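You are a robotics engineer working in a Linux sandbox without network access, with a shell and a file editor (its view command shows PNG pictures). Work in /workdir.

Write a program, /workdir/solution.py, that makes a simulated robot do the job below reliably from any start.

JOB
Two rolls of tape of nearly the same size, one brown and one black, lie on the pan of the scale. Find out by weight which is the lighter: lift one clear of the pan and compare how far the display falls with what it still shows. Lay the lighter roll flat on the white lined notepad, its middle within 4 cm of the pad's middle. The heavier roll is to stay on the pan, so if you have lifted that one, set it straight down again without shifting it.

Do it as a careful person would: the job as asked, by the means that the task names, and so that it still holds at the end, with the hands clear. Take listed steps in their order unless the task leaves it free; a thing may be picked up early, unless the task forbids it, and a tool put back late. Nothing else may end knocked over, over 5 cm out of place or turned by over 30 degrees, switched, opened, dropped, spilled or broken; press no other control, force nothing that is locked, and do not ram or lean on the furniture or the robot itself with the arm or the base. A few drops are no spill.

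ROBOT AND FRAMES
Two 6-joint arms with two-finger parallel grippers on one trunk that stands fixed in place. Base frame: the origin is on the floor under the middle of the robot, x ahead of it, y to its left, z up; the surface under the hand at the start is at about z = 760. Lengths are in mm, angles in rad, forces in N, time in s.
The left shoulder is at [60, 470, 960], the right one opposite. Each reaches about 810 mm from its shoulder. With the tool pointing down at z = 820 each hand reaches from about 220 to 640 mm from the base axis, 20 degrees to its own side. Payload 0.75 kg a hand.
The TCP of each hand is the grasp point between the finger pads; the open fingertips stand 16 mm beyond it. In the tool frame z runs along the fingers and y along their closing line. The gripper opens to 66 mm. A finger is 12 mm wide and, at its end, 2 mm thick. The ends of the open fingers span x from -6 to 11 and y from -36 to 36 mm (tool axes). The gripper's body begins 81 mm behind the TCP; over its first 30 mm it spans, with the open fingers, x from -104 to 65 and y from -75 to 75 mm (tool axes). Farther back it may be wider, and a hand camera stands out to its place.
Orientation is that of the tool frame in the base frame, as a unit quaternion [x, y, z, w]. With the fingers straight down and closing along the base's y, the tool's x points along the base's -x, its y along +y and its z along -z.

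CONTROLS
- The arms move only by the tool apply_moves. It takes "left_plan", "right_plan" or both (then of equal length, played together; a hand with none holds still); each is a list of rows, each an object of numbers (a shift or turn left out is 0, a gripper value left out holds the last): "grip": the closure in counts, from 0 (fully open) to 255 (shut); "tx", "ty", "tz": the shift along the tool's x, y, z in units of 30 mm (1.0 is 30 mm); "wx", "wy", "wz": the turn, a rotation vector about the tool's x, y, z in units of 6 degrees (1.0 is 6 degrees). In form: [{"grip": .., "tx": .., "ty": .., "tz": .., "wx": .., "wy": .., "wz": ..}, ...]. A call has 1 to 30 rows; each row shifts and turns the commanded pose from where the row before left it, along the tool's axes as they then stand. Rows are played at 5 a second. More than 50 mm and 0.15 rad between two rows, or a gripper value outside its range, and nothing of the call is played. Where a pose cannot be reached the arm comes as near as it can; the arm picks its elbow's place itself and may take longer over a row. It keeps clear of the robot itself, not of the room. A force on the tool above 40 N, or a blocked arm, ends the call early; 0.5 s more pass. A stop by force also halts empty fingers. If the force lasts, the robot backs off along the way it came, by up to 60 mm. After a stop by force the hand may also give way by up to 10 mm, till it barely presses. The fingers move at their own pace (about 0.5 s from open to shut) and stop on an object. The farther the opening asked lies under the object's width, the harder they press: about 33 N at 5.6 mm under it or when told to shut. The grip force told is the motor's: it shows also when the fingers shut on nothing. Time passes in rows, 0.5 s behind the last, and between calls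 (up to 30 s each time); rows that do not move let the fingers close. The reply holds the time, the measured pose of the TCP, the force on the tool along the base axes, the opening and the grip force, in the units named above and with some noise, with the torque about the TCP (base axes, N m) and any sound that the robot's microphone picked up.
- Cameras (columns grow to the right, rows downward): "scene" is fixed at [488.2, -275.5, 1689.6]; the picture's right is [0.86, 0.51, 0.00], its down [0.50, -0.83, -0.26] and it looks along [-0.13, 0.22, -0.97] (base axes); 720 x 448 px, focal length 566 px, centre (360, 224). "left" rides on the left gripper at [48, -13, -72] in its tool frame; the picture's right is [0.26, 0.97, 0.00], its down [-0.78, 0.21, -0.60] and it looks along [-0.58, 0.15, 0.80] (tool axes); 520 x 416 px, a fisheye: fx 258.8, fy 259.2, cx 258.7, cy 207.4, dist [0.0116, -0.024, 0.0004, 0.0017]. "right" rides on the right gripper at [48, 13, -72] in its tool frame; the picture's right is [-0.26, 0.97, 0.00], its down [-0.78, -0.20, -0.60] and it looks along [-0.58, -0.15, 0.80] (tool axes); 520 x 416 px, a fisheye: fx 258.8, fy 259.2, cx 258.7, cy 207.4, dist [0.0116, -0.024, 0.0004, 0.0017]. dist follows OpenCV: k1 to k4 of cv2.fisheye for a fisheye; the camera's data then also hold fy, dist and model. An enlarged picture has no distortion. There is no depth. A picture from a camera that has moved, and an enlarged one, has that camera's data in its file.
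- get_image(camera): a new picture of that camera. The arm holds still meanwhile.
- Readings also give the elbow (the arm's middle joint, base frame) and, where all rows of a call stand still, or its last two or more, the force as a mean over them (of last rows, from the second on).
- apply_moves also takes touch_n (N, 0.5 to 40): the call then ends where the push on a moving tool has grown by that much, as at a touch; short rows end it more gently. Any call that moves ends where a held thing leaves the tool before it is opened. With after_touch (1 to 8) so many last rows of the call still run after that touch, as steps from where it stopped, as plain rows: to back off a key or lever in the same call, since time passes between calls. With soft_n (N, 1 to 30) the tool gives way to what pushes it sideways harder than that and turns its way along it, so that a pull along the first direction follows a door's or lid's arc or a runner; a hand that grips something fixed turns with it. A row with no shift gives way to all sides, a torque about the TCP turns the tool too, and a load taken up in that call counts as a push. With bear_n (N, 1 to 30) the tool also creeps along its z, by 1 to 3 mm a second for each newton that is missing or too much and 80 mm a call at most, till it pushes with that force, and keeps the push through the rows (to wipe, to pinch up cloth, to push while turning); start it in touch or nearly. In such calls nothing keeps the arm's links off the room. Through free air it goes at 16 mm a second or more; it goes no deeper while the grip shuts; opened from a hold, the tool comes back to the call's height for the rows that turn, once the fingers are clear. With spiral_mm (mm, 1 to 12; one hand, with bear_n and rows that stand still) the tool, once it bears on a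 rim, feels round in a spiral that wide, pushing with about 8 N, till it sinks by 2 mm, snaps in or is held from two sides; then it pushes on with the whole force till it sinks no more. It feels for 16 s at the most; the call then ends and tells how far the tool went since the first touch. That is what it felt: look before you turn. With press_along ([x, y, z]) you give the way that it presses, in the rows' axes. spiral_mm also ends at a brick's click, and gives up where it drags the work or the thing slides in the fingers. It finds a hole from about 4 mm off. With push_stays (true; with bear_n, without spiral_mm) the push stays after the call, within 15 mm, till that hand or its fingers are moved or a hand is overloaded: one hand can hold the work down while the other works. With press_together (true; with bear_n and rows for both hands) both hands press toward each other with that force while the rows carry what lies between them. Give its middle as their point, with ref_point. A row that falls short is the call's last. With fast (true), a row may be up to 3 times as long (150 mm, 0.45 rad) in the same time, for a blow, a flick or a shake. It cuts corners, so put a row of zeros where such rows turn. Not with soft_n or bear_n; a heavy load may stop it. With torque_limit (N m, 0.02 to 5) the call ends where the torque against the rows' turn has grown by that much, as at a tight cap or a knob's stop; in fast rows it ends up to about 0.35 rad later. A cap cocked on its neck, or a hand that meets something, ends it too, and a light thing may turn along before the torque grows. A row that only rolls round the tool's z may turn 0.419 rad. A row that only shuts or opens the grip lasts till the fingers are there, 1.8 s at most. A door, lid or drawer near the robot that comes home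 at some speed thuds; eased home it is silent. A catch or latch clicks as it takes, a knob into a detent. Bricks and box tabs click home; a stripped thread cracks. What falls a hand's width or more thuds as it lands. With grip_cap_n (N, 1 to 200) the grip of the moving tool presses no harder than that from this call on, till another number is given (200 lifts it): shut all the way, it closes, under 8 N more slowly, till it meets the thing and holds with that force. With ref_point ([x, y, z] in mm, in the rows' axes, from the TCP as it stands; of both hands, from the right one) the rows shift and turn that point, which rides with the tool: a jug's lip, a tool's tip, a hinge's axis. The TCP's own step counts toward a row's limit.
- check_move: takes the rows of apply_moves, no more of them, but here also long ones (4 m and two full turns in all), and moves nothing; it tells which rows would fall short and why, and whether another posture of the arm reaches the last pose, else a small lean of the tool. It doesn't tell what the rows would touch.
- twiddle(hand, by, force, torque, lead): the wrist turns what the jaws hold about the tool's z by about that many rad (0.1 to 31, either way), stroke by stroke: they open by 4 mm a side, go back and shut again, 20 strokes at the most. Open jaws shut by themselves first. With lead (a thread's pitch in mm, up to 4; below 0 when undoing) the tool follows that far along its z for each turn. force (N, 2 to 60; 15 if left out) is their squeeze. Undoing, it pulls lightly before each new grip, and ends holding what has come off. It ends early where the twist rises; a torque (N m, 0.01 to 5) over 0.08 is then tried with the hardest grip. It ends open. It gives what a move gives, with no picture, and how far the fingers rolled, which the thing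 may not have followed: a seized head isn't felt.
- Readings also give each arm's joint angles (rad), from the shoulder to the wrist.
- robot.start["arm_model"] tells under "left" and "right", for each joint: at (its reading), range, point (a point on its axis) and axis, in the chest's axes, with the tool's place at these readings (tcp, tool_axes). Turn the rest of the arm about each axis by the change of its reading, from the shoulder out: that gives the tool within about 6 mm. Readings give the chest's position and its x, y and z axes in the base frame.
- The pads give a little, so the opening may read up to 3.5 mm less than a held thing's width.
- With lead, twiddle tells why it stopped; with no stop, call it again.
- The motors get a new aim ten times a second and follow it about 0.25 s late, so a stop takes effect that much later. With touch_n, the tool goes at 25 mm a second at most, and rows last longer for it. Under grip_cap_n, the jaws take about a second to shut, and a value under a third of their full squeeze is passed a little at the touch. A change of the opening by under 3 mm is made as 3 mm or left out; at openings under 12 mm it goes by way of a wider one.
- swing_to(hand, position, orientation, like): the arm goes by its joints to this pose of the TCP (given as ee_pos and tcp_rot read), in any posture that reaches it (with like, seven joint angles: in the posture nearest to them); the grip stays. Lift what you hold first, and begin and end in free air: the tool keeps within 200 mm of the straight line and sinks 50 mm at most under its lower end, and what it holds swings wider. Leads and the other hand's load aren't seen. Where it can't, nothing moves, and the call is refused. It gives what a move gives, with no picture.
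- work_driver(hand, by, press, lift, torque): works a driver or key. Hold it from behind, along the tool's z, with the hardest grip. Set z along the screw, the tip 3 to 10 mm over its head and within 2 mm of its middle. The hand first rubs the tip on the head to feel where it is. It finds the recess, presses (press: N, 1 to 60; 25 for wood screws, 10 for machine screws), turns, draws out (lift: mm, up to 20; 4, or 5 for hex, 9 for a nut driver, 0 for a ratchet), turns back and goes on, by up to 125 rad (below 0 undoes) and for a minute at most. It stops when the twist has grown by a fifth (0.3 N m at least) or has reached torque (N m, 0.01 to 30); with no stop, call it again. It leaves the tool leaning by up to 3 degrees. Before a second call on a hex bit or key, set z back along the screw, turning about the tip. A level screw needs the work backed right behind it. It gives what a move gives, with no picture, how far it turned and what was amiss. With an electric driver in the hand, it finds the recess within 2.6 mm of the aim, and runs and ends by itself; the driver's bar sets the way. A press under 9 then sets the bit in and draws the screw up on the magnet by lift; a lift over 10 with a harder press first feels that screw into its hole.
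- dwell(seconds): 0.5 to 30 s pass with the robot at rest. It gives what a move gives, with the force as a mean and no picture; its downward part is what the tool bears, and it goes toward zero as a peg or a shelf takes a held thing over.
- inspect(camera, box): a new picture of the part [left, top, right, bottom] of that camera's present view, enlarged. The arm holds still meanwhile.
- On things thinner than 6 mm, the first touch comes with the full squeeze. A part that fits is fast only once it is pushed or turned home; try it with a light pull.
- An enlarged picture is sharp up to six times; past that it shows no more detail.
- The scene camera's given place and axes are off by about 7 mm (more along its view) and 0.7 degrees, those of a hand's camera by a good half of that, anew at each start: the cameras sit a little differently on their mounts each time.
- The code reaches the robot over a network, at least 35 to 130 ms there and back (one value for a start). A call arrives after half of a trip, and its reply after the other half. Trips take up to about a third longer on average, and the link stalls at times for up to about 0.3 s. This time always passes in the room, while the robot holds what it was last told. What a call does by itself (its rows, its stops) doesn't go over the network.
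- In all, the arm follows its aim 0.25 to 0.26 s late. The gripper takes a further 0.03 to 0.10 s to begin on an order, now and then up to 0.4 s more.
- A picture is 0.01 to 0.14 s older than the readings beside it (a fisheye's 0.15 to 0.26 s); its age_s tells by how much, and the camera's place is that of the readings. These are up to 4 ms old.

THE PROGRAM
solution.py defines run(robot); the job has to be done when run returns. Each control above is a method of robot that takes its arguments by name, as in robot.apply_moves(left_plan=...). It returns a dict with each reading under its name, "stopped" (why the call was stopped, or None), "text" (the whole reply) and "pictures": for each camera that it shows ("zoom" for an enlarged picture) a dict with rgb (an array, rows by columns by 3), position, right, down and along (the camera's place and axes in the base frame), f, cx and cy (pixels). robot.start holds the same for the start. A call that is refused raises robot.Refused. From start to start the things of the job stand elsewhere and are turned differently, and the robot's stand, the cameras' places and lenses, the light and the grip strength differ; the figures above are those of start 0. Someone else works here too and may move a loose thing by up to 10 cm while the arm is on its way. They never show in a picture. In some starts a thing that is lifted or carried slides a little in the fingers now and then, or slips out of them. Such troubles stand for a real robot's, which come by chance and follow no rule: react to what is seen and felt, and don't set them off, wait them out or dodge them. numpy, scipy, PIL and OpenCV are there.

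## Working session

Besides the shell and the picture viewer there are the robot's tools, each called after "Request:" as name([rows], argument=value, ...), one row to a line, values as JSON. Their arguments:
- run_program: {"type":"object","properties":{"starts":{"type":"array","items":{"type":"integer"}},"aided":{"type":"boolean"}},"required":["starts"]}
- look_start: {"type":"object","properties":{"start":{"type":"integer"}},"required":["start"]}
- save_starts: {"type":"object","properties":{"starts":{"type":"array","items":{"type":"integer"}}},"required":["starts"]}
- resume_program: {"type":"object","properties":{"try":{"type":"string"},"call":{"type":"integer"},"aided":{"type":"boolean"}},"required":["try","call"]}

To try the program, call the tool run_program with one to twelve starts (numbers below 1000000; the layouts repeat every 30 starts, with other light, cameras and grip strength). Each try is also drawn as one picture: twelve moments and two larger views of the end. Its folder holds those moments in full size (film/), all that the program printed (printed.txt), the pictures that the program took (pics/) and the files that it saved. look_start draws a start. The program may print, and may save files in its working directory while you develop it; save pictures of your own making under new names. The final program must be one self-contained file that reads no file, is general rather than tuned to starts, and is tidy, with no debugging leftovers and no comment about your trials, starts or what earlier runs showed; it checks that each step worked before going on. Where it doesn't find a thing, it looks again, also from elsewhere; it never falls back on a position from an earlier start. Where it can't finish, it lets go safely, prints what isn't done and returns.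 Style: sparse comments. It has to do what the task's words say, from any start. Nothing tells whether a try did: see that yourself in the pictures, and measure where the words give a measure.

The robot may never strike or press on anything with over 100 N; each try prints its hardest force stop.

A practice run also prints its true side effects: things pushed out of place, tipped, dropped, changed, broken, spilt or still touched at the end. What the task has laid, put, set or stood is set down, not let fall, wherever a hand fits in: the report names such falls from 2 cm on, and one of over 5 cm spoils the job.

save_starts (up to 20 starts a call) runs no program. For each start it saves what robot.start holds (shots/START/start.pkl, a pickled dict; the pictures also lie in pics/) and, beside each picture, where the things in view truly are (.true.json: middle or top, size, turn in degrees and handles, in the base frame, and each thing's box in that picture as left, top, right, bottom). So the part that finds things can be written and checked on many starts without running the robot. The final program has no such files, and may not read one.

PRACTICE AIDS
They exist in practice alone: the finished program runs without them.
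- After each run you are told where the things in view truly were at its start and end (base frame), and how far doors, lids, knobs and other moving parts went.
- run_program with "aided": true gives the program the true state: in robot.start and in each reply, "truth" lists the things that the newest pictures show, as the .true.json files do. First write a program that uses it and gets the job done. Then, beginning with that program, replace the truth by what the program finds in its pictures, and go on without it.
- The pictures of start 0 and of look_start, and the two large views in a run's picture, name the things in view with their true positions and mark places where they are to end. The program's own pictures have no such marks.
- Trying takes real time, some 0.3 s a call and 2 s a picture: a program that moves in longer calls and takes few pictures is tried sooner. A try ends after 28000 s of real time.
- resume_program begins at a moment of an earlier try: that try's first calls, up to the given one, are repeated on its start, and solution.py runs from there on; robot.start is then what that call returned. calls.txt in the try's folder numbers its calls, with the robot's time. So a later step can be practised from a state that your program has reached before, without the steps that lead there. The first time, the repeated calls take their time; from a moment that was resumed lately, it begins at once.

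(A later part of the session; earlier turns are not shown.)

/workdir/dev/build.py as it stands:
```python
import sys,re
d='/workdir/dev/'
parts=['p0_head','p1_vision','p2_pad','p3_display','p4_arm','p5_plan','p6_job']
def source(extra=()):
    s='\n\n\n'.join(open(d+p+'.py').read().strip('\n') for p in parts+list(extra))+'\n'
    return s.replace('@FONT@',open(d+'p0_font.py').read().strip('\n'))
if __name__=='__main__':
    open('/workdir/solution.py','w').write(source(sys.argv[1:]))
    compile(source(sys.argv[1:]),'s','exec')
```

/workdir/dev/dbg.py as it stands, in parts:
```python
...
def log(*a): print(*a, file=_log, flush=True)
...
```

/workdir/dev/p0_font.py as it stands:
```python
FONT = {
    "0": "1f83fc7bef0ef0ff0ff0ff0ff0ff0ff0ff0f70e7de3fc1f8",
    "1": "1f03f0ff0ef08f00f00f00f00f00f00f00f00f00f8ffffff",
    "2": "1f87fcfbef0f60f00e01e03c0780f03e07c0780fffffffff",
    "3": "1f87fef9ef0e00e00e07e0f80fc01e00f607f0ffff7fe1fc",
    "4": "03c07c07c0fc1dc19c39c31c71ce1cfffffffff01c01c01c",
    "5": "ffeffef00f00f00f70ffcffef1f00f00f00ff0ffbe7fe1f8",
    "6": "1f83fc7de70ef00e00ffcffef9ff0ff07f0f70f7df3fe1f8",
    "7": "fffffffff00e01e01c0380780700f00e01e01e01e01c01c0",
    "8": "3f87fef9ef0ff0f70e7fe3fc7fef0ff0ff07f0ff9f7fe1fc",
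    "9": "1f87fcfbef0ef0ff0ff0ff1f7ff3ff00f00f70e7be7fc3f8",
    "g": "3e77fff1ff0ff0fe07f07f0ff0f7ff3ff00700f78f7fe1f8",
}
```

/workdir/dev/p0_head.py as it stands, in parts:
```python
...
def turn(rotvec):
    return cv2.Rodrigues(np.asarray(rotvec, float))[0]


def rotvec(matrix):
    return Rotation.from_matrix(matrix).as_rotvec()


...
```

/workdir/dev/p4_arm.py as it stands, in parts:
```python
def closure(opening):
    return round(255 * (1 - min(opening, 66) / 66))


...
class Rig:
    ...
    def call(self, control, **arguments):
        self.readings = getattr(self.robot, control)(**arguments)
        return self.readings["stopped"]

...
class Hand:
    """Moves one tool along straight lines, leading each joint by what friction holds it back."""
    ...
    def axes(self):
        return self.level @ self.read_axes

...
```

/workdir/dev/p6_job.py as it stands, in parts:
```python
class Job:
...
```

Request:
run_program(starts=[1,12,23], aided=true)

```text
start 1: the program ran to its end; ended at 89 s after 70 calls; force stops 0; side effects: none; picture: runs/018_start1/film.png
truly, at the start (base frame, mm): brown parcel tape middle [540.0, -326.0, 889.0], turned -90.0 degrees; dispatch pad middle [414.0, -32.0, 764.0], turned -167.0 degrees; parcel scale tare button middle [396.0, -466.0, 824.0], slid to -0.0 (shut 0.0, open 2.0); duct tape middle [540.0, -486.0, 889.0], turned -90.0 degrees; parcel scale middle [540.0, -406.0, 970.0], turned -90.0 degrees; shipping label middle [555.0, 115.0, 761.0], its own corners [[514.0, 52.0, 761.0], [590.0, 48.0, 761.0], [596.0, 178.0, 761.0], [520.0, 182.0, 761.0]], 100% lying open; amber parcel tape middle [368.0, 329.0, 782.0], turned -90.0 degrees
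truly, at the end (base frame, mm): brown parcel tape middle [403.0, -24.0, 792.0], turned -63.0 degrees; dispatch pad middle [414.0, -32.0, 764.0], turned -167.0 degrees; parcel scale tare button middle [396.0, -466.0, 824.0], slid to -0.0 (shut 0.0, open 2.0); duct tape middle [529.0, -485.0, 889.0], turned -76.0 degrees; amber parcel tape middle [368.0, 329.0, 782.0], turned -90.0 degrees; parcel scale middle [540.0, -406.0, 970.0], turned -90.0 degrees; black grip box middle [547.0, 367.0, 797.0], turned -93.0 degrees
truly, parts that move: parcel scale tare button slides from 0 (shut) to 2 (open) mm: -0 at the start, -0 to -0 on the way, -0 at the end; stapler arm turns from 0 (shut) to 9 (open) degrees: -0 at the start, -0 to -0 on the way, -0 at the end; top drawer unit drawer slides from 0 (shut) to 455 (open) mm: 0 at the start, 0 to 0 on the way, 0 at the end
The black roll weighs 240 g and the brown roll 200 g.
The brown roll lies 13 mm from the notepad's middle.
The black roll lies on the pan.

start 12: the program ran to its end; ended at 94 s after 72 calls; force stops 0; side effects: none; picture: runs/018_start12/film.png
truly, at the start (base frame, mm): brown parcel tape middle [490.0, -323.0, 889.0], turned -90.0 degrees; dispatch pad middle [333.0, -112.0, 764.0], turned -156.0 degrees; black divider board middle [472.0, 397.0, 835.0], turned -111.0 degrees; parcel scale tare button middle [346.0, -463.0, 824.0], slid to -0.0 (shut 0.0, open 2.0); yellow parcel tape middle [336.0, 434.0, 784.0], turned -90.0 degrees; mat grip pack middle [469.0, 435.0, 776.0], turned -93.0 degrees; duct tape middle [490.0, -483.0, 889.0], turned -90.0 degrees; white ballpoint pen middle [382.0, 491.0, 766.0], turned -93.0 degrees; mat grip pack middle [471.0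, 390.0, 776.0], turned -93.0 degrees; mat grip pack middle [467.0, 390.0, 768.0], turned -93.0 degrees; black grip box middle [497.0, 367.0, 797.0], turned -93.0 degrees; mat grip pack middle [461.0, 346.0, 776.0], turned -93.0 degrees; parcel scale middle [490.0, -403.0, 970.0], turned -90.0 degrees; amber parcel tape middle [318.0, 329.0, 782.0], turned -90.0 degrees; white ballpoint pen middle [532.0, 473.0, 766.0], turned -91.0 degrees; mat grip pack middle [469.0, 345.0, 768.0], turned -93.0 degrees
truly, at the end (base frame, mm): brown parcel tape middle [322.0, -110.0, 792.0], turned -119.0 degrees; dispatch pad middle [333.0, -112.0, 764.0], turned -156.0 degrees; parcel scale tare button middle [346.0, -463.0, 824.0], slid to -0.0 (shut 0.0, open 2.0); duct tape middle [486.0, -484.0, 889.0], turned -96.0 degrees; yellow parcel tape middle [336.0, 434.0, 784.0], turned -90.0 degrees; white ballpoint pen middle [382.0, 491.0, 766.0], turned -93.0 degrees; black divider board middle [472.0, 397.0, 835.0], turned -111.0 degrees; parcel scale middle [490.0, -403.0, 970.0], turned -90.0 degrees; amber parcel tape middle [318.0, 329.0, 782.0], turned -90.0 degrees; mat grip pack middle [471.0, 390.0, 776.0], turned -93.0 degrees; mat grip pack middle [467.0, 390.0, 768.0], turned -93.0 degrees; mat grip pack middle [461.0, 346.0, 776.0], turned -93.0 degrees; black grip box middle [497.0, 367.0, 797.0], turned -93.0 degrees; mat grip pack middle [469.0, 345.0, 768.0], turned -93.0 degrees; mat grip pack middle [463.0, 301.0, 776.0], turned -93.0 degrees; mat grip pack middle [459.0, 301.0, 768.0], turned -93.0 degrees
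truly, parts that move: parcel scale tare button slides from 0 (shut) to 2 (open) mm: -0 at the start, -0 to -0 on the way, -0 at the end; stapler arm turns from 0 (shut) to 9 (open) degrees: -0 at the start, -0 to -0 on the way, -0 at the end
The black roll weighs 240 g and the brown roll 200 g.
The brown roll lies 13 mm from the notepad's middle.
The black roll lies on the pan.

start 23: the program ran to its end; ended at 83 s after 65 calls; force stops 0; side effects: none; picture: runs/018_start23/film.png
truly, at the start (base frame, mm): brown parcel tape middle [540.0, -76.0, 889.0], turned -90.0 degrees; dispatch pad middle [410.0, 134.0, 764.0], turned -90.0 degrees; amber parcel tape middle [368.0, 329.0, 782.0], turned -90.0 degrees; shipping label middle [555.0, 115.0, 761.0], its own corners [[514.0, 52.0, 761.0], [590.0, 48.0, 761.0], [596.0, 178.0, 761.0], [520.0, 182.0, 761.0]], 100% lying open; parcel scale tare button middle [396.0, -216.0, 824.0], slid to -0.0 (shut 0.0, open 2.0); mat grip pack middle [513.0, 301.0, 776.0], turned -93.0 degrees; parcel scale middle [540.0, -156.0, 970.0], turned -90.0 degrees; mat grip pack middle [511.0, 346.0, 776.0], turned -93.0 degrees; yellow parcel tape middle [386.0, 434.0, 784.0], turned -90.0 degrees; black divider board middle [522.0, 397.0, 835.0], turned -112.0 degrees
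truly, at the end (base frame, mm): brown parcel tape middle [402.0, 150.0, 792.0], turned -78.0 degrees; dispatch pad middle [410.0, 134.0, 764.0], turned -90.0 degrees; yellow parcel tape middle [386.0, 434.0, 784.0], turned -90.0 degrees; black divider board middle [522.0, 397.0, 835.0], turned -112.0 degrees; amber parcel tape middle [368.0, 329.0, 782.0], turned -90.0 degrees; mat grip pack middle [521.0, 390.0, 776.0], turned -93.0 degrees; mat grip pack middle [517.0, 390.0, 768.0], turned -93.0 degrees; mat grip pack middle [511.0, 346.0, 776.0], turned -93.0 degrees; parcel scale tare button middle [396.0, -216.0, 824.0], slid to -0.0 (shut 0.0, open 2.0); black grip box middle [547.0, 367.0, 797.0], turned -93.0 degrees; mat grip pack middle [519.0, 345.0, 768.0], turned -93.0 degrees
truly, parts that move: parcel scale tare button slides from 0 (shut) to 2 (open) mm: -0 at the start, -0 to -0 on the way, -0 at the end; top drawer unit drawer slides from 0 (shut) to 455 (open) mm: 0 at the start, 0 to 0 on the way, 0 at the end
The black roll weighs 240 g and the brown roll 200 g.
The brown roll lies 23 mm from the notepad's middle.
The black roll lies on the pan.
```

```bash
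cd /workdir; sed -n 1,60p runs/018_start1/log.txt | cut -c1-230 | sed 's/dis\[.*//'
```

```text
survey [] 
search_roll ['brown'] 
  find_roll fixed brown (array([ 547.2, -311. ,  911.3]), 0.86, array([-0. , -0.1]))
search_roll ['black'] 
  find_roll fixed black (array([ 546.3, -470.9,  909.7]), 0.77, array([-0. , -0.1]))
search_pad [] 
  find_pad fixed  (array([424.3, -16.6, 762.5]), np.float64(1.0), array([-0.1, -0. ]))
weigh [] 
grams [] 
watch_display [0] 
  t5.4 l to [ 270   40 1220] err [-2.7  4.7  4.8] [-0.7 -0.4 -0.1] F [5.7, -15.0, 12.9] w 66.0 0.1 bro[540, -326, 889]0 duc[540, -486, 889]0 
  read_grams fixed  440
  read_grams fixed  440
grams -> 440
pick ['black'] bro[540, -326, 889]0 duc[540, -486, 889]0 
approach [] bro[540, -326, 889]0 duc[540, -486, 889]0 
  t11.3 r to [ 496.2 -518.6 1013.7] err [ 2.2  0.7 -0.5] [ 0.5  0.  -0. ] F [-10.1, 1.3, -0.8] w 49.9 0.1 bro[540, -326, 889]0 duc[540, -486, 889]0 
  find_roll hand black (array([ 537.3, -485.3,  914.5]), 0.9, array([ 0.6, -0.1]))
shift_scene [array([ -9.2, -15.5,   0. ])] bro[540, -326, 889]0 duc[540, -486, 889]0 
  find_roll hand brown None
  t13.3 r to [ 537.1 -534.2  953.1] err [2.9 0.4 1.9] [ 0.1 -0.6 -0.1] F [-10.2, 2.9, 0.6] w 49.9 0.0 bro[540, -326, 889]0 duc[540, -486, 889]0 
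  find_roll hand black (array([ 534.5, -485. ,  914. ]), 0.7, array([0.1, 0.7]))
approach -> -0.0016886591770412193
  t16.7 r to [ 534.9 -532.8  897.9] err [-1.5 -0.2 -1.3] [ 0.3  0.2 -0.3] F [2.1, -0.5, 5.7] w 49.9 0.0 bro[540, -326, 889]0 duc[540, -486, 889]0 
  MOVED duct tape [540.0, -486.0, 889.0] [528.0, -486.0, 889.0]
   opening 0 18.9 [ 533.4 -532.2  896.2] bro[540, -326, 889]0 duc[528, -486, 889]0 
  MOVED duct tape [528.0, -486.0, 889.0] [527.0, -487.0, 915.0]
  t19.5 r to [ 533.4 -532.2  926.2] err [-1.  -0.6 -3.6] [0.1 0.8 0.4] F [3.6, -0.9, -11.8] w 18.9 31.0 bro[540, -326, 889]0 duc[527, -487, 915]1 
pick -> True
grams_left [] bro[540, -326, 889]0 duc[527, -487, 915]1 
grams [] bro[540, -326, 889]0 duc[527, -487, 915]1 
  read_grams fixed  200
  read_grams fixed  200
grams -> 200
  t23.2 r to [ 532.6 -533.4  935. ] err [-1.9  0.7 -3. ]  F [0.8, -0.2, -11.1] w 18.9 30.6 bro[540, -326, 889]0 duc[525, -487, 925]1 
grams [] bro[540, -326, 889]0 duc[525, -487, 925]1 
  read_grams fixed  200
  read_grams fixed  200
grams -> 200
grams_left -> 200
put_back [] bro[540, -326, 889]0 duc[526, -487, 926]0 
set_down [] bro[540, -326, 889]0 duc[526, -487, 926]0 
  MOVED duct tape [526.0, -487.0, 926.0] [526.0, -486.0, 915.0]
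  t26.8 r to [ 533.4 -532.2  924.2] err [-2.6  0.2 -2. ] [ 0.3  0.4 -0.3] F [1.9, 0.1, 4.2] w 18.9 31.1 bro[540, -326, 889]0 duc[526, -486, 915]0 
   step gap [-0.6  0.4  1.3] F [1.2, -0.4, 4.5] bro[540, -326, 889]0 duc[527, -486, 911]0 
   step gap [-0.1  0.5  0.9] F [2.2, -1.3, 5.0] bro[540, -326, 889]0 duc[528, -486, 906]0 
   step gap [-0.4  0.6  1.6] F [2.5, -1.0, 3.8] bro[540, -326, 889]0 duc[527, -486, 903]0 
   step gap [0.1 0.8 1.3] F [2.8, -0.4, 3.7] bro[540, -326, 889]0 duc[528, -485, 899]0 
   step gap [0.  0.8 1.2] F [3.4, -0.6, 4.2] bro[540, -326, 889]0 duc[528, -485, 895]0 
   step gap [0.9 0.5 1.8] F [1.1, -0.7, 3.1] bro[540, -326, 889]0 duc[528, -486, 891]0 
   step gap [1.2 0.6 3.5] F [3.5, -0.9, 7.6] bro[540, -326, 889]0 duc[529, -485, 889]0 
   step gap [2.  0.6 7.7] F [0.9, -1.5, 9.6] bro[540, -326, 889]0 duc[530, -485, 889]0 
   step gap [ 3.7  0.5 11.3] F [3.4, -2.0, 16.8] bro[540, -326, 889]0 duc[531, -485, 889]0 
   step gap [2.4 0.9 0.8] F [0.0, 0.8, 1.6] bro[540, -326, 889]0 duc[530, -485, 889]0 
let_go [] bro[540, -326, 889]0 duc[530, -485, 889]0 
   opening 50.0 50.2 [ 531.8 -531.5  894.7] bro[540, -326, 889]0 duc[529, -485, 889]0 
  t39.4 r to [ 531.8 -531.5  964.7] err [1.8 0.  5.2]  F [0.7, 0.4, -8.6] w 50.2 0.0 bro[540, -326, 889]0 duc[529, -485, 889]0 
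set_down -> True
weigh -> brown
deliver ['brown'] bro[540, -326, 889]0 duc[529, -485, 889]0 
```

```bash
cd /workdir; cat > dev/t13.py <<'EOF'
import glob,re,numpy as np
rows=[]
for d in sorted(glob.glob('/workdir/runs/01[2-8]_start*')):
    try: L=open(d+'/log.txt').read().split('\n')
    except: continue
    for i,l in enumerate(L):
        if l.startswith('approach -> '):
            yaw=float(l.split()[-1])
            name=[x for x in L[:i] if x.startswith('pick [')][-1].split("'")[1]
            key='bro' if name=='brown' else 'duc'
            seq=[x for x in L[i+1:i+7] if key+'[' in x]
            if len(seq)<3: continue
            P=[np.array(eval(re.findall(key+r'(\[[^\]]*\])',x)[0]),float) for x in seq[:3]]
            w=re.findall(r' w (\S+)',seq[2]) or re.findall(r' w (\S+)',seq[1])
            est=[x for x in L[:i] if 'find_roll hand '+name in x][-1]
            e=np.array([float(v) for v in re.findall(r'array\(\[([^\]]*)\]',est)[0].split(',')])
            last=P[2] if 'opening' in seq[1] else P[1]
            if not w or not 12<float(w[0])<30: continue
            h=np.array([np.cos(yaw),np.sin(yaw)]); n=np.array([-h[1],h[0]])
            tcp=np.array([float(v) for v in re.findall(r'to \[([^\]]*)\]',seq[0])[0].split()])
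            side=np.sign((tcp-P[0])[:2]@n)
            s=(P[1]-P[0])[:2]
            rows.append((s@h,s@n*side,(e-P[0])[:2]@h,(e-P[0])[:2]@n,side))
            print(d[-11:],name,round(yaw,2),side,np.round(rows[-1][:4],1))
R=np.array(rows); print(R.mean(0),R.std(0))
EOF
python3 dev/t13.py | tail -70
```

```text
014_start24 brown 0.34 -1.0 [-1.9 -0.7  4.2  3.2]
015_start29 brown -0.35 -1.0 [-4.3  2.7  1.3  0.9]
015_start30 brown 0.39 1.0 [-5.9  1.4  1.2 -0.3]
015_start31 brown 0.27 1.0 [-4.8  1.3  0.1 -2.9]
015_start32 brown 0.3 1.0 [-5.1  0.5  1.3 -6. ]
015_start33 brown 0.8 1.0 [-0.  -2.8 11.3  2.4]
015_start34 brown 0.52 1.0 [-8.3  3.6 -4.4 -2. ]
015_start35 brown 0.53 1.0 [ 5.7 -2.2  6.6 -7.7]
015_start36 brown 0.98 1.0 [-0.   3.6  7.2 -1.6]
015_start37 brown 0.51 1.0 [0.6 3.1 4.5 3.3]
015_start38 brown 0.59 1.0 [  5.8  -3.9   5.5 -14.7]
015_start43 brown 0.81 1.0 [-7.1 -1.2 -2.   0.8]
015_start50 brown 0.86 1.0 [ 5.9  3.8 10.   1.5]
016_start41 brown 0.89 1.0 [-11.3   1.2  -7.8  -6.1]
016_start42 brown 0.31 1.0 [-8.6  2.8 -0.1  1.3]
016_start44 brown 0.6 1.0 [-6.9  5.9  1.3 -1.4]
016_start45 brown 0.33 -1.0 [-1.6  1.6  3.2 -2.7]
016_start46 brown 0.72 1.0 [-3.2  5.5 -2.3 -1.1]
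016_start47 brown 0.56 1.0 [-3.  -2.9  8.1 -6.5]
016_start48 brown 0.6 -1.0 [-5.6  4.7  3.4 -2.9]
016_start49 brown 0.65 1.0 [ 4.6 -2.3 14.8  2.5]
016_start51 brown 0.72 1.0 [-4.4  2.5 -3.3 -0.9]
016_start52 brown 0.49 1.0 [-8.2 -4.7  3.3 -7.6]
016_start53 brown 0.6 1.0 [-5.8  0.3 -2.2 -5.4]
016_start57 brown 0.66 1.0 [ -9.7   3.7  -3.2 -10.5]
017_start41 brown 0.64 1.0 [-12.4  -3.3  -7.8  -5.8]
017_start48 brown 0.6 -1.0 [-4.2  4.4  4.6 -3.7]
/018_start1 black -0.0 -1.0 [-12.    0.   -5.5   1. ]
/018_start1 brown 0.29 1.0 [-7.7  2.3 -2.1 -0.4]
018_start12 black 0.49 1.0 [-4.   1.   0.   0.4]
018_start12 brown 0.4 1.0 [-9.6  2.9 -0.9  5.7]
018_start23 black 0.49 1.0 [-6.2  3.3 -3.1 -2.8]
018_start23 brown 0.69 1.0 [-6.2  5.1 -3.6 -2.8]
[-4.40292242  1.31408868  1.32247086 -2.20323075  0.63636364] [4.86873843 2.86056484 5.26082226 4.25301892 0.77138922]
```

```bash
cd /workdir; cat > dev/t14.py <<'EOF'
import glob,re,numpy as np,sys
rows=[]
for d in sorted(glob.glob('/workdir/runs/%s_start*'%sys.argv[1])):
    try: L=open(d+'/log.txt').read().split('\n')
    except: continue
    l=[x for x in L if 'bro[' in x and 'dis[' in x]
    if not l: continue
    b=np.array(eval(re.findall(r'bro(\[[^\]]*\])',l[-1])[0]),float); p=np.array(eval(re.findall(r'dis(\[[^\]]*\])',l[-1])[0]),float)
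    if b[2]>800: continue
    yaw=np.arctan2(p[1]+470,p[0]-60); h=np.array([np.cos(yaw),np.sin(yaw)]); n=np.array([-h[1],h[0]])
    rows.append(((b-p)[:2]@h,(b-p)[:2]@n,np.hypot(p[0]-60,p[1]+470)))
R=np.array(rows); R=R[np.argsort(R[:,2])]; print(np.round(R).astype(int).tolist()); print(R.mean(0),R.std(0))
EOF
python3 dev/t14.py '01[2-8]'
```

```text
[[-5, 10, 450], [-1, 9, 451], [7, 2, 458], [4, 8, 514], [-13, 8, 520], [5, 4, 535], [-2, -6, 546], [4, 8, 549], [-1, 14, 563], [1, 6, 564], [1, -3, 565], [-7, 4, 571], [-2, -1, 575], [-7, 0, 577], [13, 17, 586], [-10, -1, 590], [-3, 6, 598], [-4, 1, 598], [3, -7, 606], [0, 0, 613], [7, -6, 623], [6, -6, 623], [14, -6, 630], [10, -5, 658], [-1, 1, 660], [-3, 2, 685], [-1, -2, 695], [4, 3, 698], [10, 15, 698]]
[  0.94028532   2.66100083 586.19083589] [ 6.44487029  6.46064737 67.9187683 ]
```

```bash
cd /workdir; cat > dev/injB.py <<'EOF'
_gl = Job.grams_left
def _glB(self):
    r = _gl(self)
    return r and 440 - r
Job.grams_left = _glB
EOF
cat > dev/injC.py <<'EOF'
_gl = Job.grams_left
_once = []
def _glC(self):
    if not _once:
        _once.append(1)
        log('INJECT slip')
        self.rig.call("apply_moves", right_plan=[{"grip": closure(45)}, {}, {}, {}, {"tz": -1.0}, {"grip": 255}, {}])
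        self.right.aim = self.right.aim[0] - 30 * self.right.aim[1][:, 2], self.right.aim[1]
    return _gl(self)
Job.grams_left = _glC
EOF
cat > dev/injD.py <<'EOF'
_once = []
_mv = Hand.move
def _mvD(self, place, axes=None, step=25.0, *a, **k):
    if step == 16 and not _once:
        _once.append(1)
        share = 0.25 + 0.75 * ((self.rig.robot.start["right_ee_pos"][0] * 10) % 7) / 6
        mid = self.place + share * (place - self.place)
        _mv(self, mid, turn(share * rotvec(axes @ self.axes.T)) @ self.axes, step)
        log('INJECT slip', share)
        self.rig.call("apply_moves", right_plan=[{"grip": closure(36)}, {}, {}, {}, {}, {"grip": 255}, {}])
    return _mv(self, place, axes, step, *a, **k)
Hand.move = _mvD
EOF
python3 dev/build.py dbg injB
```

```text
(no output)
```

Request:
run_program(starts=[2,14,26], aided=true)

```text
start 2: the program ran to its end; ended at 96 s after 68 calls; force stops 0; side effects: duct tape was pushed out of place; picture: runs/019_start2/film.png
truly, at the start (base frame, mm): brown parcel tape middle [490.0, -321.0, 889.0], turned -90.0 degrees; dispatch pad middle [440.0, -38.0, 764.0], turned 79.0 degrees; black divider board middle [472.0, 397.0, 835.0], turned -112.0 degrees; duct tape middle [490.0, -481.0, 889.0], turned -90.0 degrees; parcel scale middle [490.0, -401.0, 970.0], turned -90.0 degrees; parcel scale tare button middle [346.0, -461.0, 824.0], slid to -0.0 (shut 0.0, open 2.0); yellow parcel tape middle [336.0, 434.0, 784.0], turned -90.0 degrees; mat grip pack middle [470.0, 434.0, 776.0], turned -93.0 degrees; white ballpoint pen middle [383.0, 491.0, 766.0], turned -93.0 degrees; mat grip pack middle [471.0, 390.0, 776.0], turned -93.0 degrees; black grip box middle [497.0, 367.0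, 797.0], turned -93.0 degrees; mat grip pack middle [461.0, 346.0, 776.0], turned -93.0 degrees; amber parcel tape middle [318.0, 329.0, 782.0], turned -90.0 degrees; white ballpoint pen middle [533.0, 472.0, 766.0], turned -91.0 degrees; mat grip pack middle [469.0, 345.0, 768.0], turned -93.0 degrees; mat grip pack middle [463.0, 301.0, 776.0], turned -93.0 degrees
truly, at the end (base frame, mm): brown parcel tape middle [491.0, -318.0, 889.0], turned -86.0 degrees; dispatch pad middle [441.0, -37.0, 764.0], turned 79.0 degrees; parcel scale tare button middle [346.0, -461.0, 824.0], slid to -0.0 (shut 0.0, open 2.0); yellow parcel tape middle [336.0, 434.0, 784.0], turned -90.0 degrees; white ballpoint pen middle [383.0, 491.0, 766.0], turned -93.0 degrees; black divider board middle [472.0, 397.0, 835.0], turned -112.0 degrees; parcel scale middle [490.0, -401.0, 970.0], turned -90.0 degrees; amber parcel tape middle [318.0, 329.0, 782.0], turned -90.0 degrees; mat grip pack middle [461.0, 346.0, 776.0], turned -93.0 degrees; black grip box middle [497.0, 367.0, 797.0], turned -93.0 degrees; mat grip pack middle [469.0, 345.0, 768.0], turned -93.0 degrees; mat grip pack middle [463.0, 301.0, 776.0], turned -93.0 degrees
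truly, parts that move: parcel scale tare button slides from 0 (shut) to 2 (open) mm: -0 at the start, -0 to -0 on the way, -0 at the end; stapler arm turns from 0 (shut) to 9 (open) degrees: -0 at the start, -0 to -0 on the way, -0 at the end
The brown roll weighs 240 g and the black roll 200 g.
The black roll lies 4 mm from the notepad's middle.
The brown roll lies on the pan.

start 14: the program ran to its end; ended at 92 s after 77 calls; force stops 0; side effects: duct tape was pushed out of place; picture: runs/019_start14/film.png
truly, at the start (base frame, mm): brown parcel tape middle [490.0, -156.0, 889.0], turned -90.0 degrees; dispatch pad middle [335.0, 52.0, 764.0], turned 129.0 degrees; parcel scale tare button middle [346.0, -296.0, 824.0], slid to -0.0 (shut 0.0, open 2.0); duct tape middle [490.0, -316.0, 889.0], turned -90.0 degrees; parcel scale middle [490.0, -236.0, 970.0], turned -90.0 degrees; amber parcel tape middle [318.0, 329.0, 782.0], turned -90.0 degrees; shipping label middle [505.0, 115.0, 761.0], its own corners [[464.0, 52.0, 761.0], [540.0, 48.0, 761.0], [546.0, 178.0, 761.0], [470.0, 182.0, 761.0]], 100% lying open; mat grip pack middle [463.0, 301.0, 776.0], turned -93.0 degrees; mat grip pack middle [461.0, 346.0, 776.0], turned -93.0 degrees; black divider board middle [472.0, 397.0, 835.0], turned -112.0 degrees; mat grip pack middle [469.0, 345.0, 768.0], turned -93.0 degrees
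truly, at the end (base frame, mm): brown parcel tape middle [536.0, -194.0, 889.0], turned -95.0 degrees; dispatch pad middle [335.0, 52.0, 764.0], turned 129.0 degrees; yellow parcel tape middle [336.0, 434.0, 784.0], turned -90.0 degrees; black divider board middle [472.0, 397.0, 835.0], turned -112.0 degrees; parcel scale tare button middle [346.0, -296.0, 824.0], slid to -0.0 (shut 0.0, open 2.0); amber parcel tape middle [318.0, 329.0, 782.0], turned -90.0 degrees; mat grip pack middle [471.0, 390.0, 776.0], turned -93.0 degrees; mat grip pack middle [461.0, 346.0, 776.0], turned -93.0 degrees; black grip box middle [497.0, 367.0, 797.0], turned -93.0 degrees; mat grip pack middle [469.0, 345.0, 768.0], turned -93.0 degrees; mat grip pack middle [463.0, 301.0, 776.0], turned -93.0 degrees
truly, parts that move: parcel scale tare button slides from 0 (shut) to 2 (open) mm: -0 at the start, -0 to -0 on the way, -0 at the end
The brown roll weighs 240 g and the black roll 200 g.
The black roll lies 8 mm from the notepad's middle.
The brown roll lies on the pan.

start 26: the program ran to its end; ended at 90 s after 74 calls; force stops 0; side effects: duct tape was pushed out of place; picture: runs/019_start26/film.png
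truly, at the start (base frame, mm): brown parcel tape middle [490.0, -298.0, 889.0], turned -90.0 degrees; dispatch pad middle [414.0, -87.0, 764.0], turned -78.0 degrees; black divider board middle [472.0, 397.0, 835.0], turned -111.0 degrees; duct tape middle [490.0, -458.0, 889.0], turned -90.0 degrees; parcel scale tare button middle [346.0, -438.0, 824.0], slid to -0.0 (shut 0.0, open 2.0); parcel scale middle [490.0, -378.0, 970.0], turned -90.0 degrees; yellow parcel tape middle [336.0, 434.0, 784.0], turned -90.0 degrees; mat grip pack middle [469.0, 435.0, 776.0], turned -93.0 degrees; white ballpoint pen middle [382.0, 491.0, 766.0], turned -93.0 degrees; mat grip pack middle [471.0, 390.0, 776.0], turned -93.0 degrees; black grip box middle [497.0, 367.0, 797.0], turned -93.0 degrees; mat grip pack middle [461.0, 346.0, 776.0], turned -93.0 degrees; amber parcel tape middle [318.0, 329.0, 782.0], turned -90.0 degrees; white ballpoint pen middle [532.0, 473.0, 766.0], turned -91.0 degrees; mat grip pack middle [469.0, 345.0, 768.0], turned -93.0 degrees; mat grip pack middle [463.0, 301.0, 776.0], turned -93.0 degrees
truly, at the end (base frame, mm): brown parcel tape middle [559.0, -304.0, 889.0], turned -92.0 degrees; dispatch pad middle [414.0, -87.0, 764.0], turned -78.0 degrees; parcel scale tare button middle [346.0, -438.0, 824.0], slid to -0.0 (shut 0.0, open 2.0); yellow parcel tape middle [336.0, 434.0, 784.0], turned -90.0 degrees; black divider board middle [472.0, 397.0, 835.0], turned -111.0 degrees; parcel scale middle [490.0, -378.0, 970.0], turned -90.0 degrees; amber parcel tape middle [318.0, 329.0, 782.0], turned -90.0 degrees; mat grip pack middle [471.0, 390.0, 776.0], turned -93.0 degrees; mat grip pack middle [461.0, 346.0, 776.0],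 turned -93.0 degrees; black grip box middle [497.0, 367.0, 797.0], turned -93.0 degrees; mat grip pack middle [469.0, 345.0, 768.0], turned -93.0 degrees; mat grip pack middle [463.0, 301.0, 776.0], turned -93.0 degrees
truly, parts that move: parcel scale tare button slides from 0 (shut) to 2 (open) mm: -0 at the start, -0 to -0 on the way, -0 at the end; stapler arm turns from 0 (shut) to 9 (open) degrees: -0 at the start, -0 to -0 on the way, -0 at the end
The brown roll weighs 240 g and the black roll 200 g.
The black roll lies 13 mm from the notepad's middle.
The brown roll lies on the pan.
```

```bash
cd /workdir; python3 dev/build.py dbg injC
```

```text
(no output)
```

Request:
run_program(starts=[3,11,19], aided=true)

```text
start 3: the program ran to its end; ended at 74 s after 60 calls; force stops 0; side effects: none; picture: runs/020_start3/film.png
truly, at the start (base frame, mm): brown parcel tape middle [440.0, -100.0, 889.0], turned -90.0 degrees; dispatch pad middle [310.0, 110.0, 764.0], turned -90.0 degrees; duct tape middle [440.0, -260.0, 889.0], turned -90.0 degrees; parcel scale tare button middle [296.0, -240.0, 824.0], slid to -0.0 (shut 0.0, open 2.0); parcel scale middle [440.0, -180.0, 970.0], turned -90.0 degrees; amber parcel tape middle [268.0, 329.0, 782.0], turned -90.0 degrees; shipping label middle [455.0, 115.0, 761.0], its own corners [[414.0, 52.0, 761.0], [490.0, 48.0, 761.0], [496.0, 178.0, 761.0], [420.0, 182.0, 761.0]], 100% lying open; mat grip pack middle [413.0, 301.0, 776.0], turned -93.0 degrees; black divider board middle [422.0, 397.0, 835.0], turned -111.0 degrees; mat grip pack middle [411.0, 346.0, 776.0], turned -93.0 degrees; mat grip pack middle [419.0, 345.0, 768.0], turned -93.0 degrees
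truly, at the end (base frame, mm): brown parcel tape middle [316.0, 103.0, 792.0], turned -42.0 degrees; dispatch pad middle [319.0, 112.0, 764.0], turned -90.0 degrees; yellow parcel tape middle [286.0, 434.0, 784.0], turned -90.0 degrees; black divider board middle [422.0, 397.0, 835.0], turned -111.0 degrees; mat grip pack middle [421.0, 390.0, 776.0], turned -93.0 degrees; amber parcel tape middle [268.0, 329.0, 782.0], turned -90.0 degrees; black grip box middle [447.0, 367.0, 797.0], turned -93.0 degrees; mat grip pack middle [411.0, 346.0, 776.0], turned -93.0 degrees; duct tape middle [440.0, -260.0, 889.0], turned -90.0 degrees; mat grip pack middle [419.0, 345.0, 768.0], turned -93.0 degrees; parcel scale tare button middle [296.0, -240.0, 824.0], slid to -0.0 (shut 0.0, open 2.0); mat grip pack middle [413.0, 301.0, 776.0], turned -93.0 degrees; orange crayon marker middle [509.0, 356.0, 774.0], turned 177.0 degrees; small white box middle [577.0, 443.0, 774.0], turned -94.0 degrees; grey doormat middle [518.0, 807.0, 775.0], its own corners [[134.0, 1101.0, 730.0], [130.0, 583.0, 731.0], [913.0, 526.0, 778.0], [929.0, 1011.0, 778.0]], 100% lying open; grey doormat middle [527.0, 803.0, 770.0], its own corners [[140.0, 1098.0, 729.0], [135.0, 580.0, 729.0], [919.0, 525.0, 773.0], [936.0, 1010.0, 773.0]], 100% lying open
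truly, parts that move: parcel scale tare button slides from 0 (shut) to 2 (open) mm: -0 at the start, -0 to -0 on the way, -0 at the end
The brown roll weighs 200 g and the black roll 240 g.
The brown roll lies 9 mm from the notepad's middle.
The black roll lies on the pan.

start 11: the program ran to its end; ended at 71 s after 54 calls; force stops 0; side effects: none; picture: runs/020_start11/film.png
truly, at the start (base frame, mm): brown parcel tape middle [490.0, -147.0, 889.0], turned -90.0 degrees; dispatch pad middle [346.0, 54.0, 764.0], turned -114.0 degrees; duct tape middle [490.0, -307.0, 889.0], turned -90.0 degrees; parcel scale tare button middle [346.0, -287.0, 824.0], slid to -0.0 (shut 0.0, open 2.0); parcel scale middle [490.0, -227.0, 970.0], turned -90.0 degrees; shipping label middle [505.0, 115.0, 761.0], its own corners [[464.0, 52.0, 761.0], [540.0, 48.0, 761.0], [546.0, 178.0, 761.0], [470.0, 182.0, 761.0]], 100% lying open; amber parcel tape middle [318.0, 329.0, 782.0], turned -90.0 degrees; mat grip pack middle [463.0, 301.0, 776.0], turned -93.0 degrees; mat grip pack middle [459.0, 301.0, 768.0], turned -93.0 degrees
truly, at the end (base frame, mm): brown parcel tape middle [343.0, 50.0, 792.0], turned -68.0 degrees; dispatch pad middle [346.0, 54.0, 764.0], turned -114.0 degrees; yellow parcel tape middle [336.0, 434.0, 784.0], turned -90.0 degrees; black divider board middle [472.0, 397.0, 835.0], turned -112.0 degrees; parcel scale tare button middle [346.0, -287.0, 824.0], slid to -0.0 (shut 0.0, open 2.0); duct tape middle [490.0, -307.0, 889.0], turned -90.0 degrees; amber parcel tape middle [318.0, 329.0, 782.0], turned -90.0 degrees; mat grip pack middle [471.0, 390.0, 776.0], turned -93.0 degrees; mat grip pack middle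 [461.0, 346.0, 776.0], turned -93.0 degrees; black grip box middle [497.0, 367.0, 797.0], turned -93.0 degrees; mat grip pack middle [469.0, 345.0, 768.0], turned -93.0 degrees; mat grip pack middle [463.0, 301.0, 776.0], turned -93.0 degrees; mat grip pack middle [459.0, 301.0, 768.0], turned -93.0 degrees
truly, parts that move: parcel scale tare button slides from 0 (shut) to 2 (open) mm: -0 at the start, -0 to -0 on the way, -0 at the end
The brown roll weighs 200 g and the black roll 240 g.
The brown roll lies 6 mm from the notepad's middle.
The black roll lies on the pan.

start 19: the program ran to its end; ended at 128 s after 88 calls; force stops 0; side effects: none; picture: runs/020_start19/film.png
truly, at the start (base frame, mm): brown parcel tape middle [490.0, -137.0, 889.0], turned -90.0 degrees; dispatch pad middle [374.0, 48.0, 764.0], turned -137.0 degrees; parcel scale tare button middle [346.0, -277.0, 824.0], slid to -0.0 (shut 0.0, open 2.0); duct tape middle [490.0, -297.0, 889.0], turned -90.0 degrees; parcel scale middle [490.0, -217.0, 970.0], turned -90.0 degrees; amber parcel tape middle [318.0, 329.0, 782.0], turned -90.0 degrees; shipping label middle [505.0, 115.0, 761.0], its own corners [[464.0, 52.0, 761.0], [540.0, 48.0, 761.0], [546.0, 178.0, 761.0], [470.0, 182.0, 761.0]], 100% lying open; mat grip pack middle [463.0, 301.0, 776.0], turned -93.0 degrees; mat grip pack middle [461.0, 346.0, 776.0], turned -93.0 degrees; black divider board middle [472.0, 397.0, 835.0], turned -112.0 degrees; mat grip pack middle [469.0, 345.0, 768.0], turned -93.0 degrees
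truly, at the end (base frame, mm): brown parcel tape middle [367.0, 41.0, 792.0], turned -125.0 degrees; dispatch pad middle [375.0, 49.0, 764.0], turned -137.0 degrees; yellow parcel tape middle [336.0, 434.0, 784.0], turned -90.0 degrees; black divider board middle [472.0, 397.0, 835.0], turned -112.0 degrees; amber parcel tape middle [318.0, 329.0, 782.0], turned -90.0 degrees; parcel scale tare button middle [346.0, -277.0, 824.0], slid to -0.0 (shut 0.0, open 2.0); duct tape middle [490.0, -297.0, 889.0], turned -90.0 degrees; mat grip pack middle [471.0, 390.0, 776.0], turned -93.0 degrees; mat grip pack middle [461.0, 346.0, 776.0], turned -93.0 degrees; black grip box middle [497.0, 367.0, 797.0], turned -93.0 degrees; mat grip pack middle [469.0, 345.0, 768.0], turned -93.0 degrees; mat grip pack middle [463.0, 301.0, 776.0], turned -93.0 degrees
truly, parts that move: parcel scale tare button slides from 0 (shut) to 2 (open) mm: -0 at the start, -0 to -0 on the way, -0 at the end
The brown roll weighs 200 g and the black roll 240 g.
The brown roll lies 11 mm from the notepad's middle.
The black roll lies on the pan.
```

```bash
cd /workdir; for s in 3 19; do echo == $s; sed -n '/INJECT/,$p' runs/020_start$s/log.txt | grep -v 'step gap' | sed 's/duc\[[^]]*\][0-9]*//' | cut -c1-200 | head -48; done
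```

```text
== 3
INJECT slip
grams_left [] bro[445, -96, 889]0  dis[310, 110, 764]0
put_back [] bro[445, -96, 889]0  dis[310, 110, 764]0
set_down [] bro[445, -96, 889]0  dis[310, 110, 764]0
let_go [] bro[445, -96, 889]0  dis[310, 110, 764]0
  t22.5 r to [ 464.8 -131.5  987.5] err [0.  1.4 3.5]  F [0.8, 0.1, -8.7] w 0.0 22.5 bro[445, -96, 889]0  dis[310, 110, 764]0
set_down -> False
pick ['brown'] bro[445, -96, 889]0  dis[310, 110, 764]0
approach [] bro[445, -96, 889]0  dis[310, 110, 764]0
  t24.4 r to [ 377.3  -93.  1006.6] err [ 0.2 -0.4  2.2] [ 0.  -0.5 -0.1] F [0.6, 0.1, -9.1] w 50.3 0.1 bro[445, -96, 889]0  dis[310, 110, 764]0
  find_roll hand brown (array([442.4, -83.4, 911.5]), 0.85, array([ 1.2, -0.1]))
  find_roll hand black (array([ 444.8, -247.2,  909.3]), 0.41, array([0.7, 0.3]))
  t25.9 r to [409.8 -52.6 950.2] err [-1.2  1.3  1. ] [ 0.2 -0.   0.2] F [-10.9, -13.6, -1.3] w 50.3 0.1 bro[445, -96, 889]0  dis[310, 110, 764]0
  find_roll hand brown (array([450.9, -85. , 901.8]), 0.8, array([-0. ,  0.2]))
approach -> 0.7774552413638455
  t29.6 r to [418.7 -52.1 886. ] err [ 0.4 -2.6 -2.3] [-0.  -0.  -0.3] F [1.6, 2.7, 9.9] w 50.3 0.0 bro[445, -96, 889]0  dis[310, 110, 764]0
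   opening 0 18.7 [420.  -55.3 883.9] bro[445, -99, 890]1  dis[310, 110, 764]0
  t32.3 r to [420.  -55.3 913.9] err [-1.4 -1.5 -5.8] [-0.5  0.5 -0.6] F [0.6, 0.1, -11.0] w 18.0 29.2 bro[444, -100, 913]1  dis[310, 110, 764]0
pick -> True
grams_left [] bro[444, -100, 913]1  dis[310, 110, 764]0
grams [] bro[444, -100, 913]1  dis[310, 110, 764]0
  read_grams fixed  240
  read_grams fixed  240
grams -> 240
  t35.9 r to [417.8 -56.1 919.7] err [ 0.6  0.  -1.8]  F [-0.2, 1.7, -12.4] w 17.7 29.2 bro[444, -99, 923]1  dis[310, 110, 764]0
grams [] bro[444, -99, 923]1  dis[310, 110, 764]0
  read_grams fixed  240
  read_grams fixed  240
grams -> 240
grams_left -> 240
weigh -> brown
deliver ['brown'] bro[445, -99, 925]1  dis[310, 110, 764]0
  t42.2 l to [ 280.   560.  1070.1] err [ 3.  -1.5 -7.1] [-1.6  0.3 -0.4] F [0.1, -1.4, 5.1] w 66.0 0.0 bro[445, -98, 927]2  dis[310, 110, 764]0
  find_pad fixed  (array([308.1, 114.3, 766.2]), np.float64(1.1), array([-0.2,  0.2]))
carry [] bro[445, -98, 927]2  dis[310, 110, 764]0
  t43.9 r to [419.4 -55.6 936. ] err [ 0.1 -0.1 -1.2]  F [0.0, 1.1, -10.2] w 17.7 28.7 bro[445, -98, 940]1  dis[310, 110, 764]0
  t47.7 r to [260.6 104.  934.8] err [ 1.9 -0.5  0.2] [ 0.1 -0.2 -0.3] F [-10.0, -27.5, -7.2] w 17.7 28.8 bro[309, 96, 943]1  dis[310, 110, 764]0
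set_down [] bro[309, 96, 943]1  dis[310, 110, 764]0
  t50.2 r to [262.3 108.7 828. ] err [-0.4 -0.3 -1.5] [-0.2 -0.2  0.1] F [2.2, 3.7, 3.5] w 17.7 28.9 bro[309, 102, 834]1  dis[310, 110, 764]0
let_go [] bro[310, 104, 793]2  dis[310, 110, 764]0
  MOVED dispatch pad [310.0, 110.0, 764.0] [319.0, 112.0, 764.0]
   opening 50.0 49.6 [258.6 109.5 784.1] bro[316, 103, 792]0  dis[319, 112, 764]0
  t65.6 r to [258.6 109.5 854.1] err [1.  0.9 0.5]  F [-0.4, -0.8, -8.1] w 49.6 0.0 bro[316, 103, 792]0  dis[319, 112, 764]0
set_down -> True
carry -> True
  t67.5 r to [ 249.    79.6 1000. ] err [-0.1 -0.5  4.2]  F [0.4, 1.1, -7.4] w 49.6 0.0 bro[316, 103, 792]0  dis[319, 112, 764]0
  t72.7 r to [ 280.  -560.  1070.1] err [-1.2 -0.2  1. ] [ 1.  -0.6  0.5] F [-6.7, 5.0, -9.7] w 49.6 0.0 bro[316, 103, 792]0  dis[319, 112, 764]0
search_roll ['brown'] bro[316, 103, 792]0  dis[319, 112, 764]0
== 19
INJECT slip
grams_left [] bro[479, -143, 889]0  dis[374, 48, 764]0
put_back [] bro[479, -143, 889]0  dis[374, 48, 764]0
set_down [] bro[479, -143, 889]0  dis[374, 48, 764]0
let_go [] bro[479, -143, 889]0  dis[374, 48, 764]0
  t23.3 r to [448.9 -97.9 991.6] err [-0.2  0.1  2.4]  F [0.6, -0.1, -8.1] w 0.0 15.5 bro[479, -143, 889]0  dis[374, 48, 764]0
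set_down -> False
pick ['brown'] bro[479, -143, 889]0  dis[374, 48, 764]0
approach [] bro[479, -143, 889]0  dis[374, 48, 764]0
  t25.0 r to [ 420.  -127.1 1014.9] err [-1.5 -0.4  0.5] [-0.1  0.2  0.3] F [9.6, 10.9, -1.1] w 49.5 0.0 bro[479, -143, 889]0  dis[374, 48, 764]0
  find_roll hand brown (array([ 472.6, -140.2,  911.9]), 0.89, array([-0.3,  0.4]))
  find_roll hand black (array([ 491.7, -293.6,  913.1]), 0.43, array([-0.4,  0.7]))
  t26.8 r to [ 444.7 -103.4  951.2] err [0.9 0.8 3.5] [ 0.5 -0.3 -0.1] F [-12.7, -10.7, -1.2] w 49.5 0.0 bro[479, -143, 889]0  dis[374, 48, 764]0
  find_roll hand brown (array([ 477. , -138.1,  911.2]), 0.82, array([ 0.5, -0.2]))
approach -> 0.668175484415047
  t30.3 r to [ 448.3 -102.2  895.5] err [ 0.2 -1.3 -1.8] [-0.4  0.   0.1] F [2.0, 2.7, 5.6] w 49.5 0.1 bro[479, -143, 889]0  dis[374, 48, 764]0
   opening 0 19.5 [ 449.7 -103.5  893.3] bro[472, -150, 889]0  dis[374, 48, 764]0
  t33.2 r to [ 449.7 -103.5  923.3] err [-1.   0.5 -4.4] [-0.3  0.5  0.1] F [0.3, -0.1, -11.2] w 19.5 20.3 bro[471, -149, 914]1  dis[374, 48, 764]0
pick -> True
grams_left [] bro[471, -149, 914]1  dis[374, 48, 764]0
grams [] bro[471, -149, 914]1  dis[374, 48, 764]0
  read_grams fixed  240
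  read_grams fixed  240
grams -> 240
  t37.1 r to [ 449.1 -102.2  930.6] err [-0.3 -0.6 -1.2]  F [-0.1, 0.9, -12.4] w 19.5 20.5 bro[471, -149, 925]1  dis[374, 48, 764]0
grams [] bro[471, -149, 925]1  dis[374, 48, 764]0
  read_grams fixed  240
  read_grams fixed  240
grams -> 240
grams_left -> 240
weigh -> brown
deliver ['brown'] bro[471, -149, 926]0  dis[374, 48, 764]0
  t43.9 l to [ 280.2  560.  1070.1] err [ 0.1  0.1 -5.1] [-1.4  0.3 -0.7] F [-0.2, -0.6, 6.5] w 65.9 0.0 bro[472, -148, 929]0  dis[374, 48, 764]0
  find_pad fixed  (array([367.9,  51.4, 759.3]), np.float64(1.1), array([-0.2, -0.2]))
carry [] bro[472, -148, 929]0  dis[374, 48, 764]0
  !! stopped in row 8 (right hand): the held thing left the tool; the commanded pose is now the measured one []
  t47.3 r to [332.8  81.4 933.4] err [  65.6 -100.     3.3] [ 0.2 -0.3 -6.1] F [6.8, 8.8, 3.9] w 0.0 11.7 bro[446, -89, 889]0  dis[374, 48, 764]0
set_down [] bro[446, -89, 889]0  dis[374, 48, 764]0
let_go [] bro[446, -89, 889]0  dis[374, 48, 764]0
  t48.9 r to [398.4 -18.6 976.7] err [-0.2  1.1  5. ]  F [0.0, 1.6, -8.2] w 0.0 11.5 bro[446, -89, 889]0  dis[374, 48, 764]0
set_down -> False
carry -> False
  t53.5 r to [ 280.  -560.  1070.1] err [-1.3 -0.1 -3.6] [ 1.6 -0.5  0.4] F [-7.9, 3.3, -8.8] w 0.0 11.6 bro[446, -89, 889]0  dis[374, 48, 764]0
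search_roll ['brown'] bro[446, -89, 889]0  dis[374, 48, 764]0
  find_roll fixed brown (array([441.4, -85.1, 909.9]), 0.87, array([-0.1, -0. ]))
  find_roll fixed brown None
search_pad [] bro[446, -89, 889]0  dis[374, 48, 764]0
  find_pad fixed  (array([367.8,  51.4, 758.9]), np.float64(1.1), array([-0.2, -0.2]))
```

```bash
cd /workdir; python3 dev/build.py dbg injD
```

```text
(no output)
```

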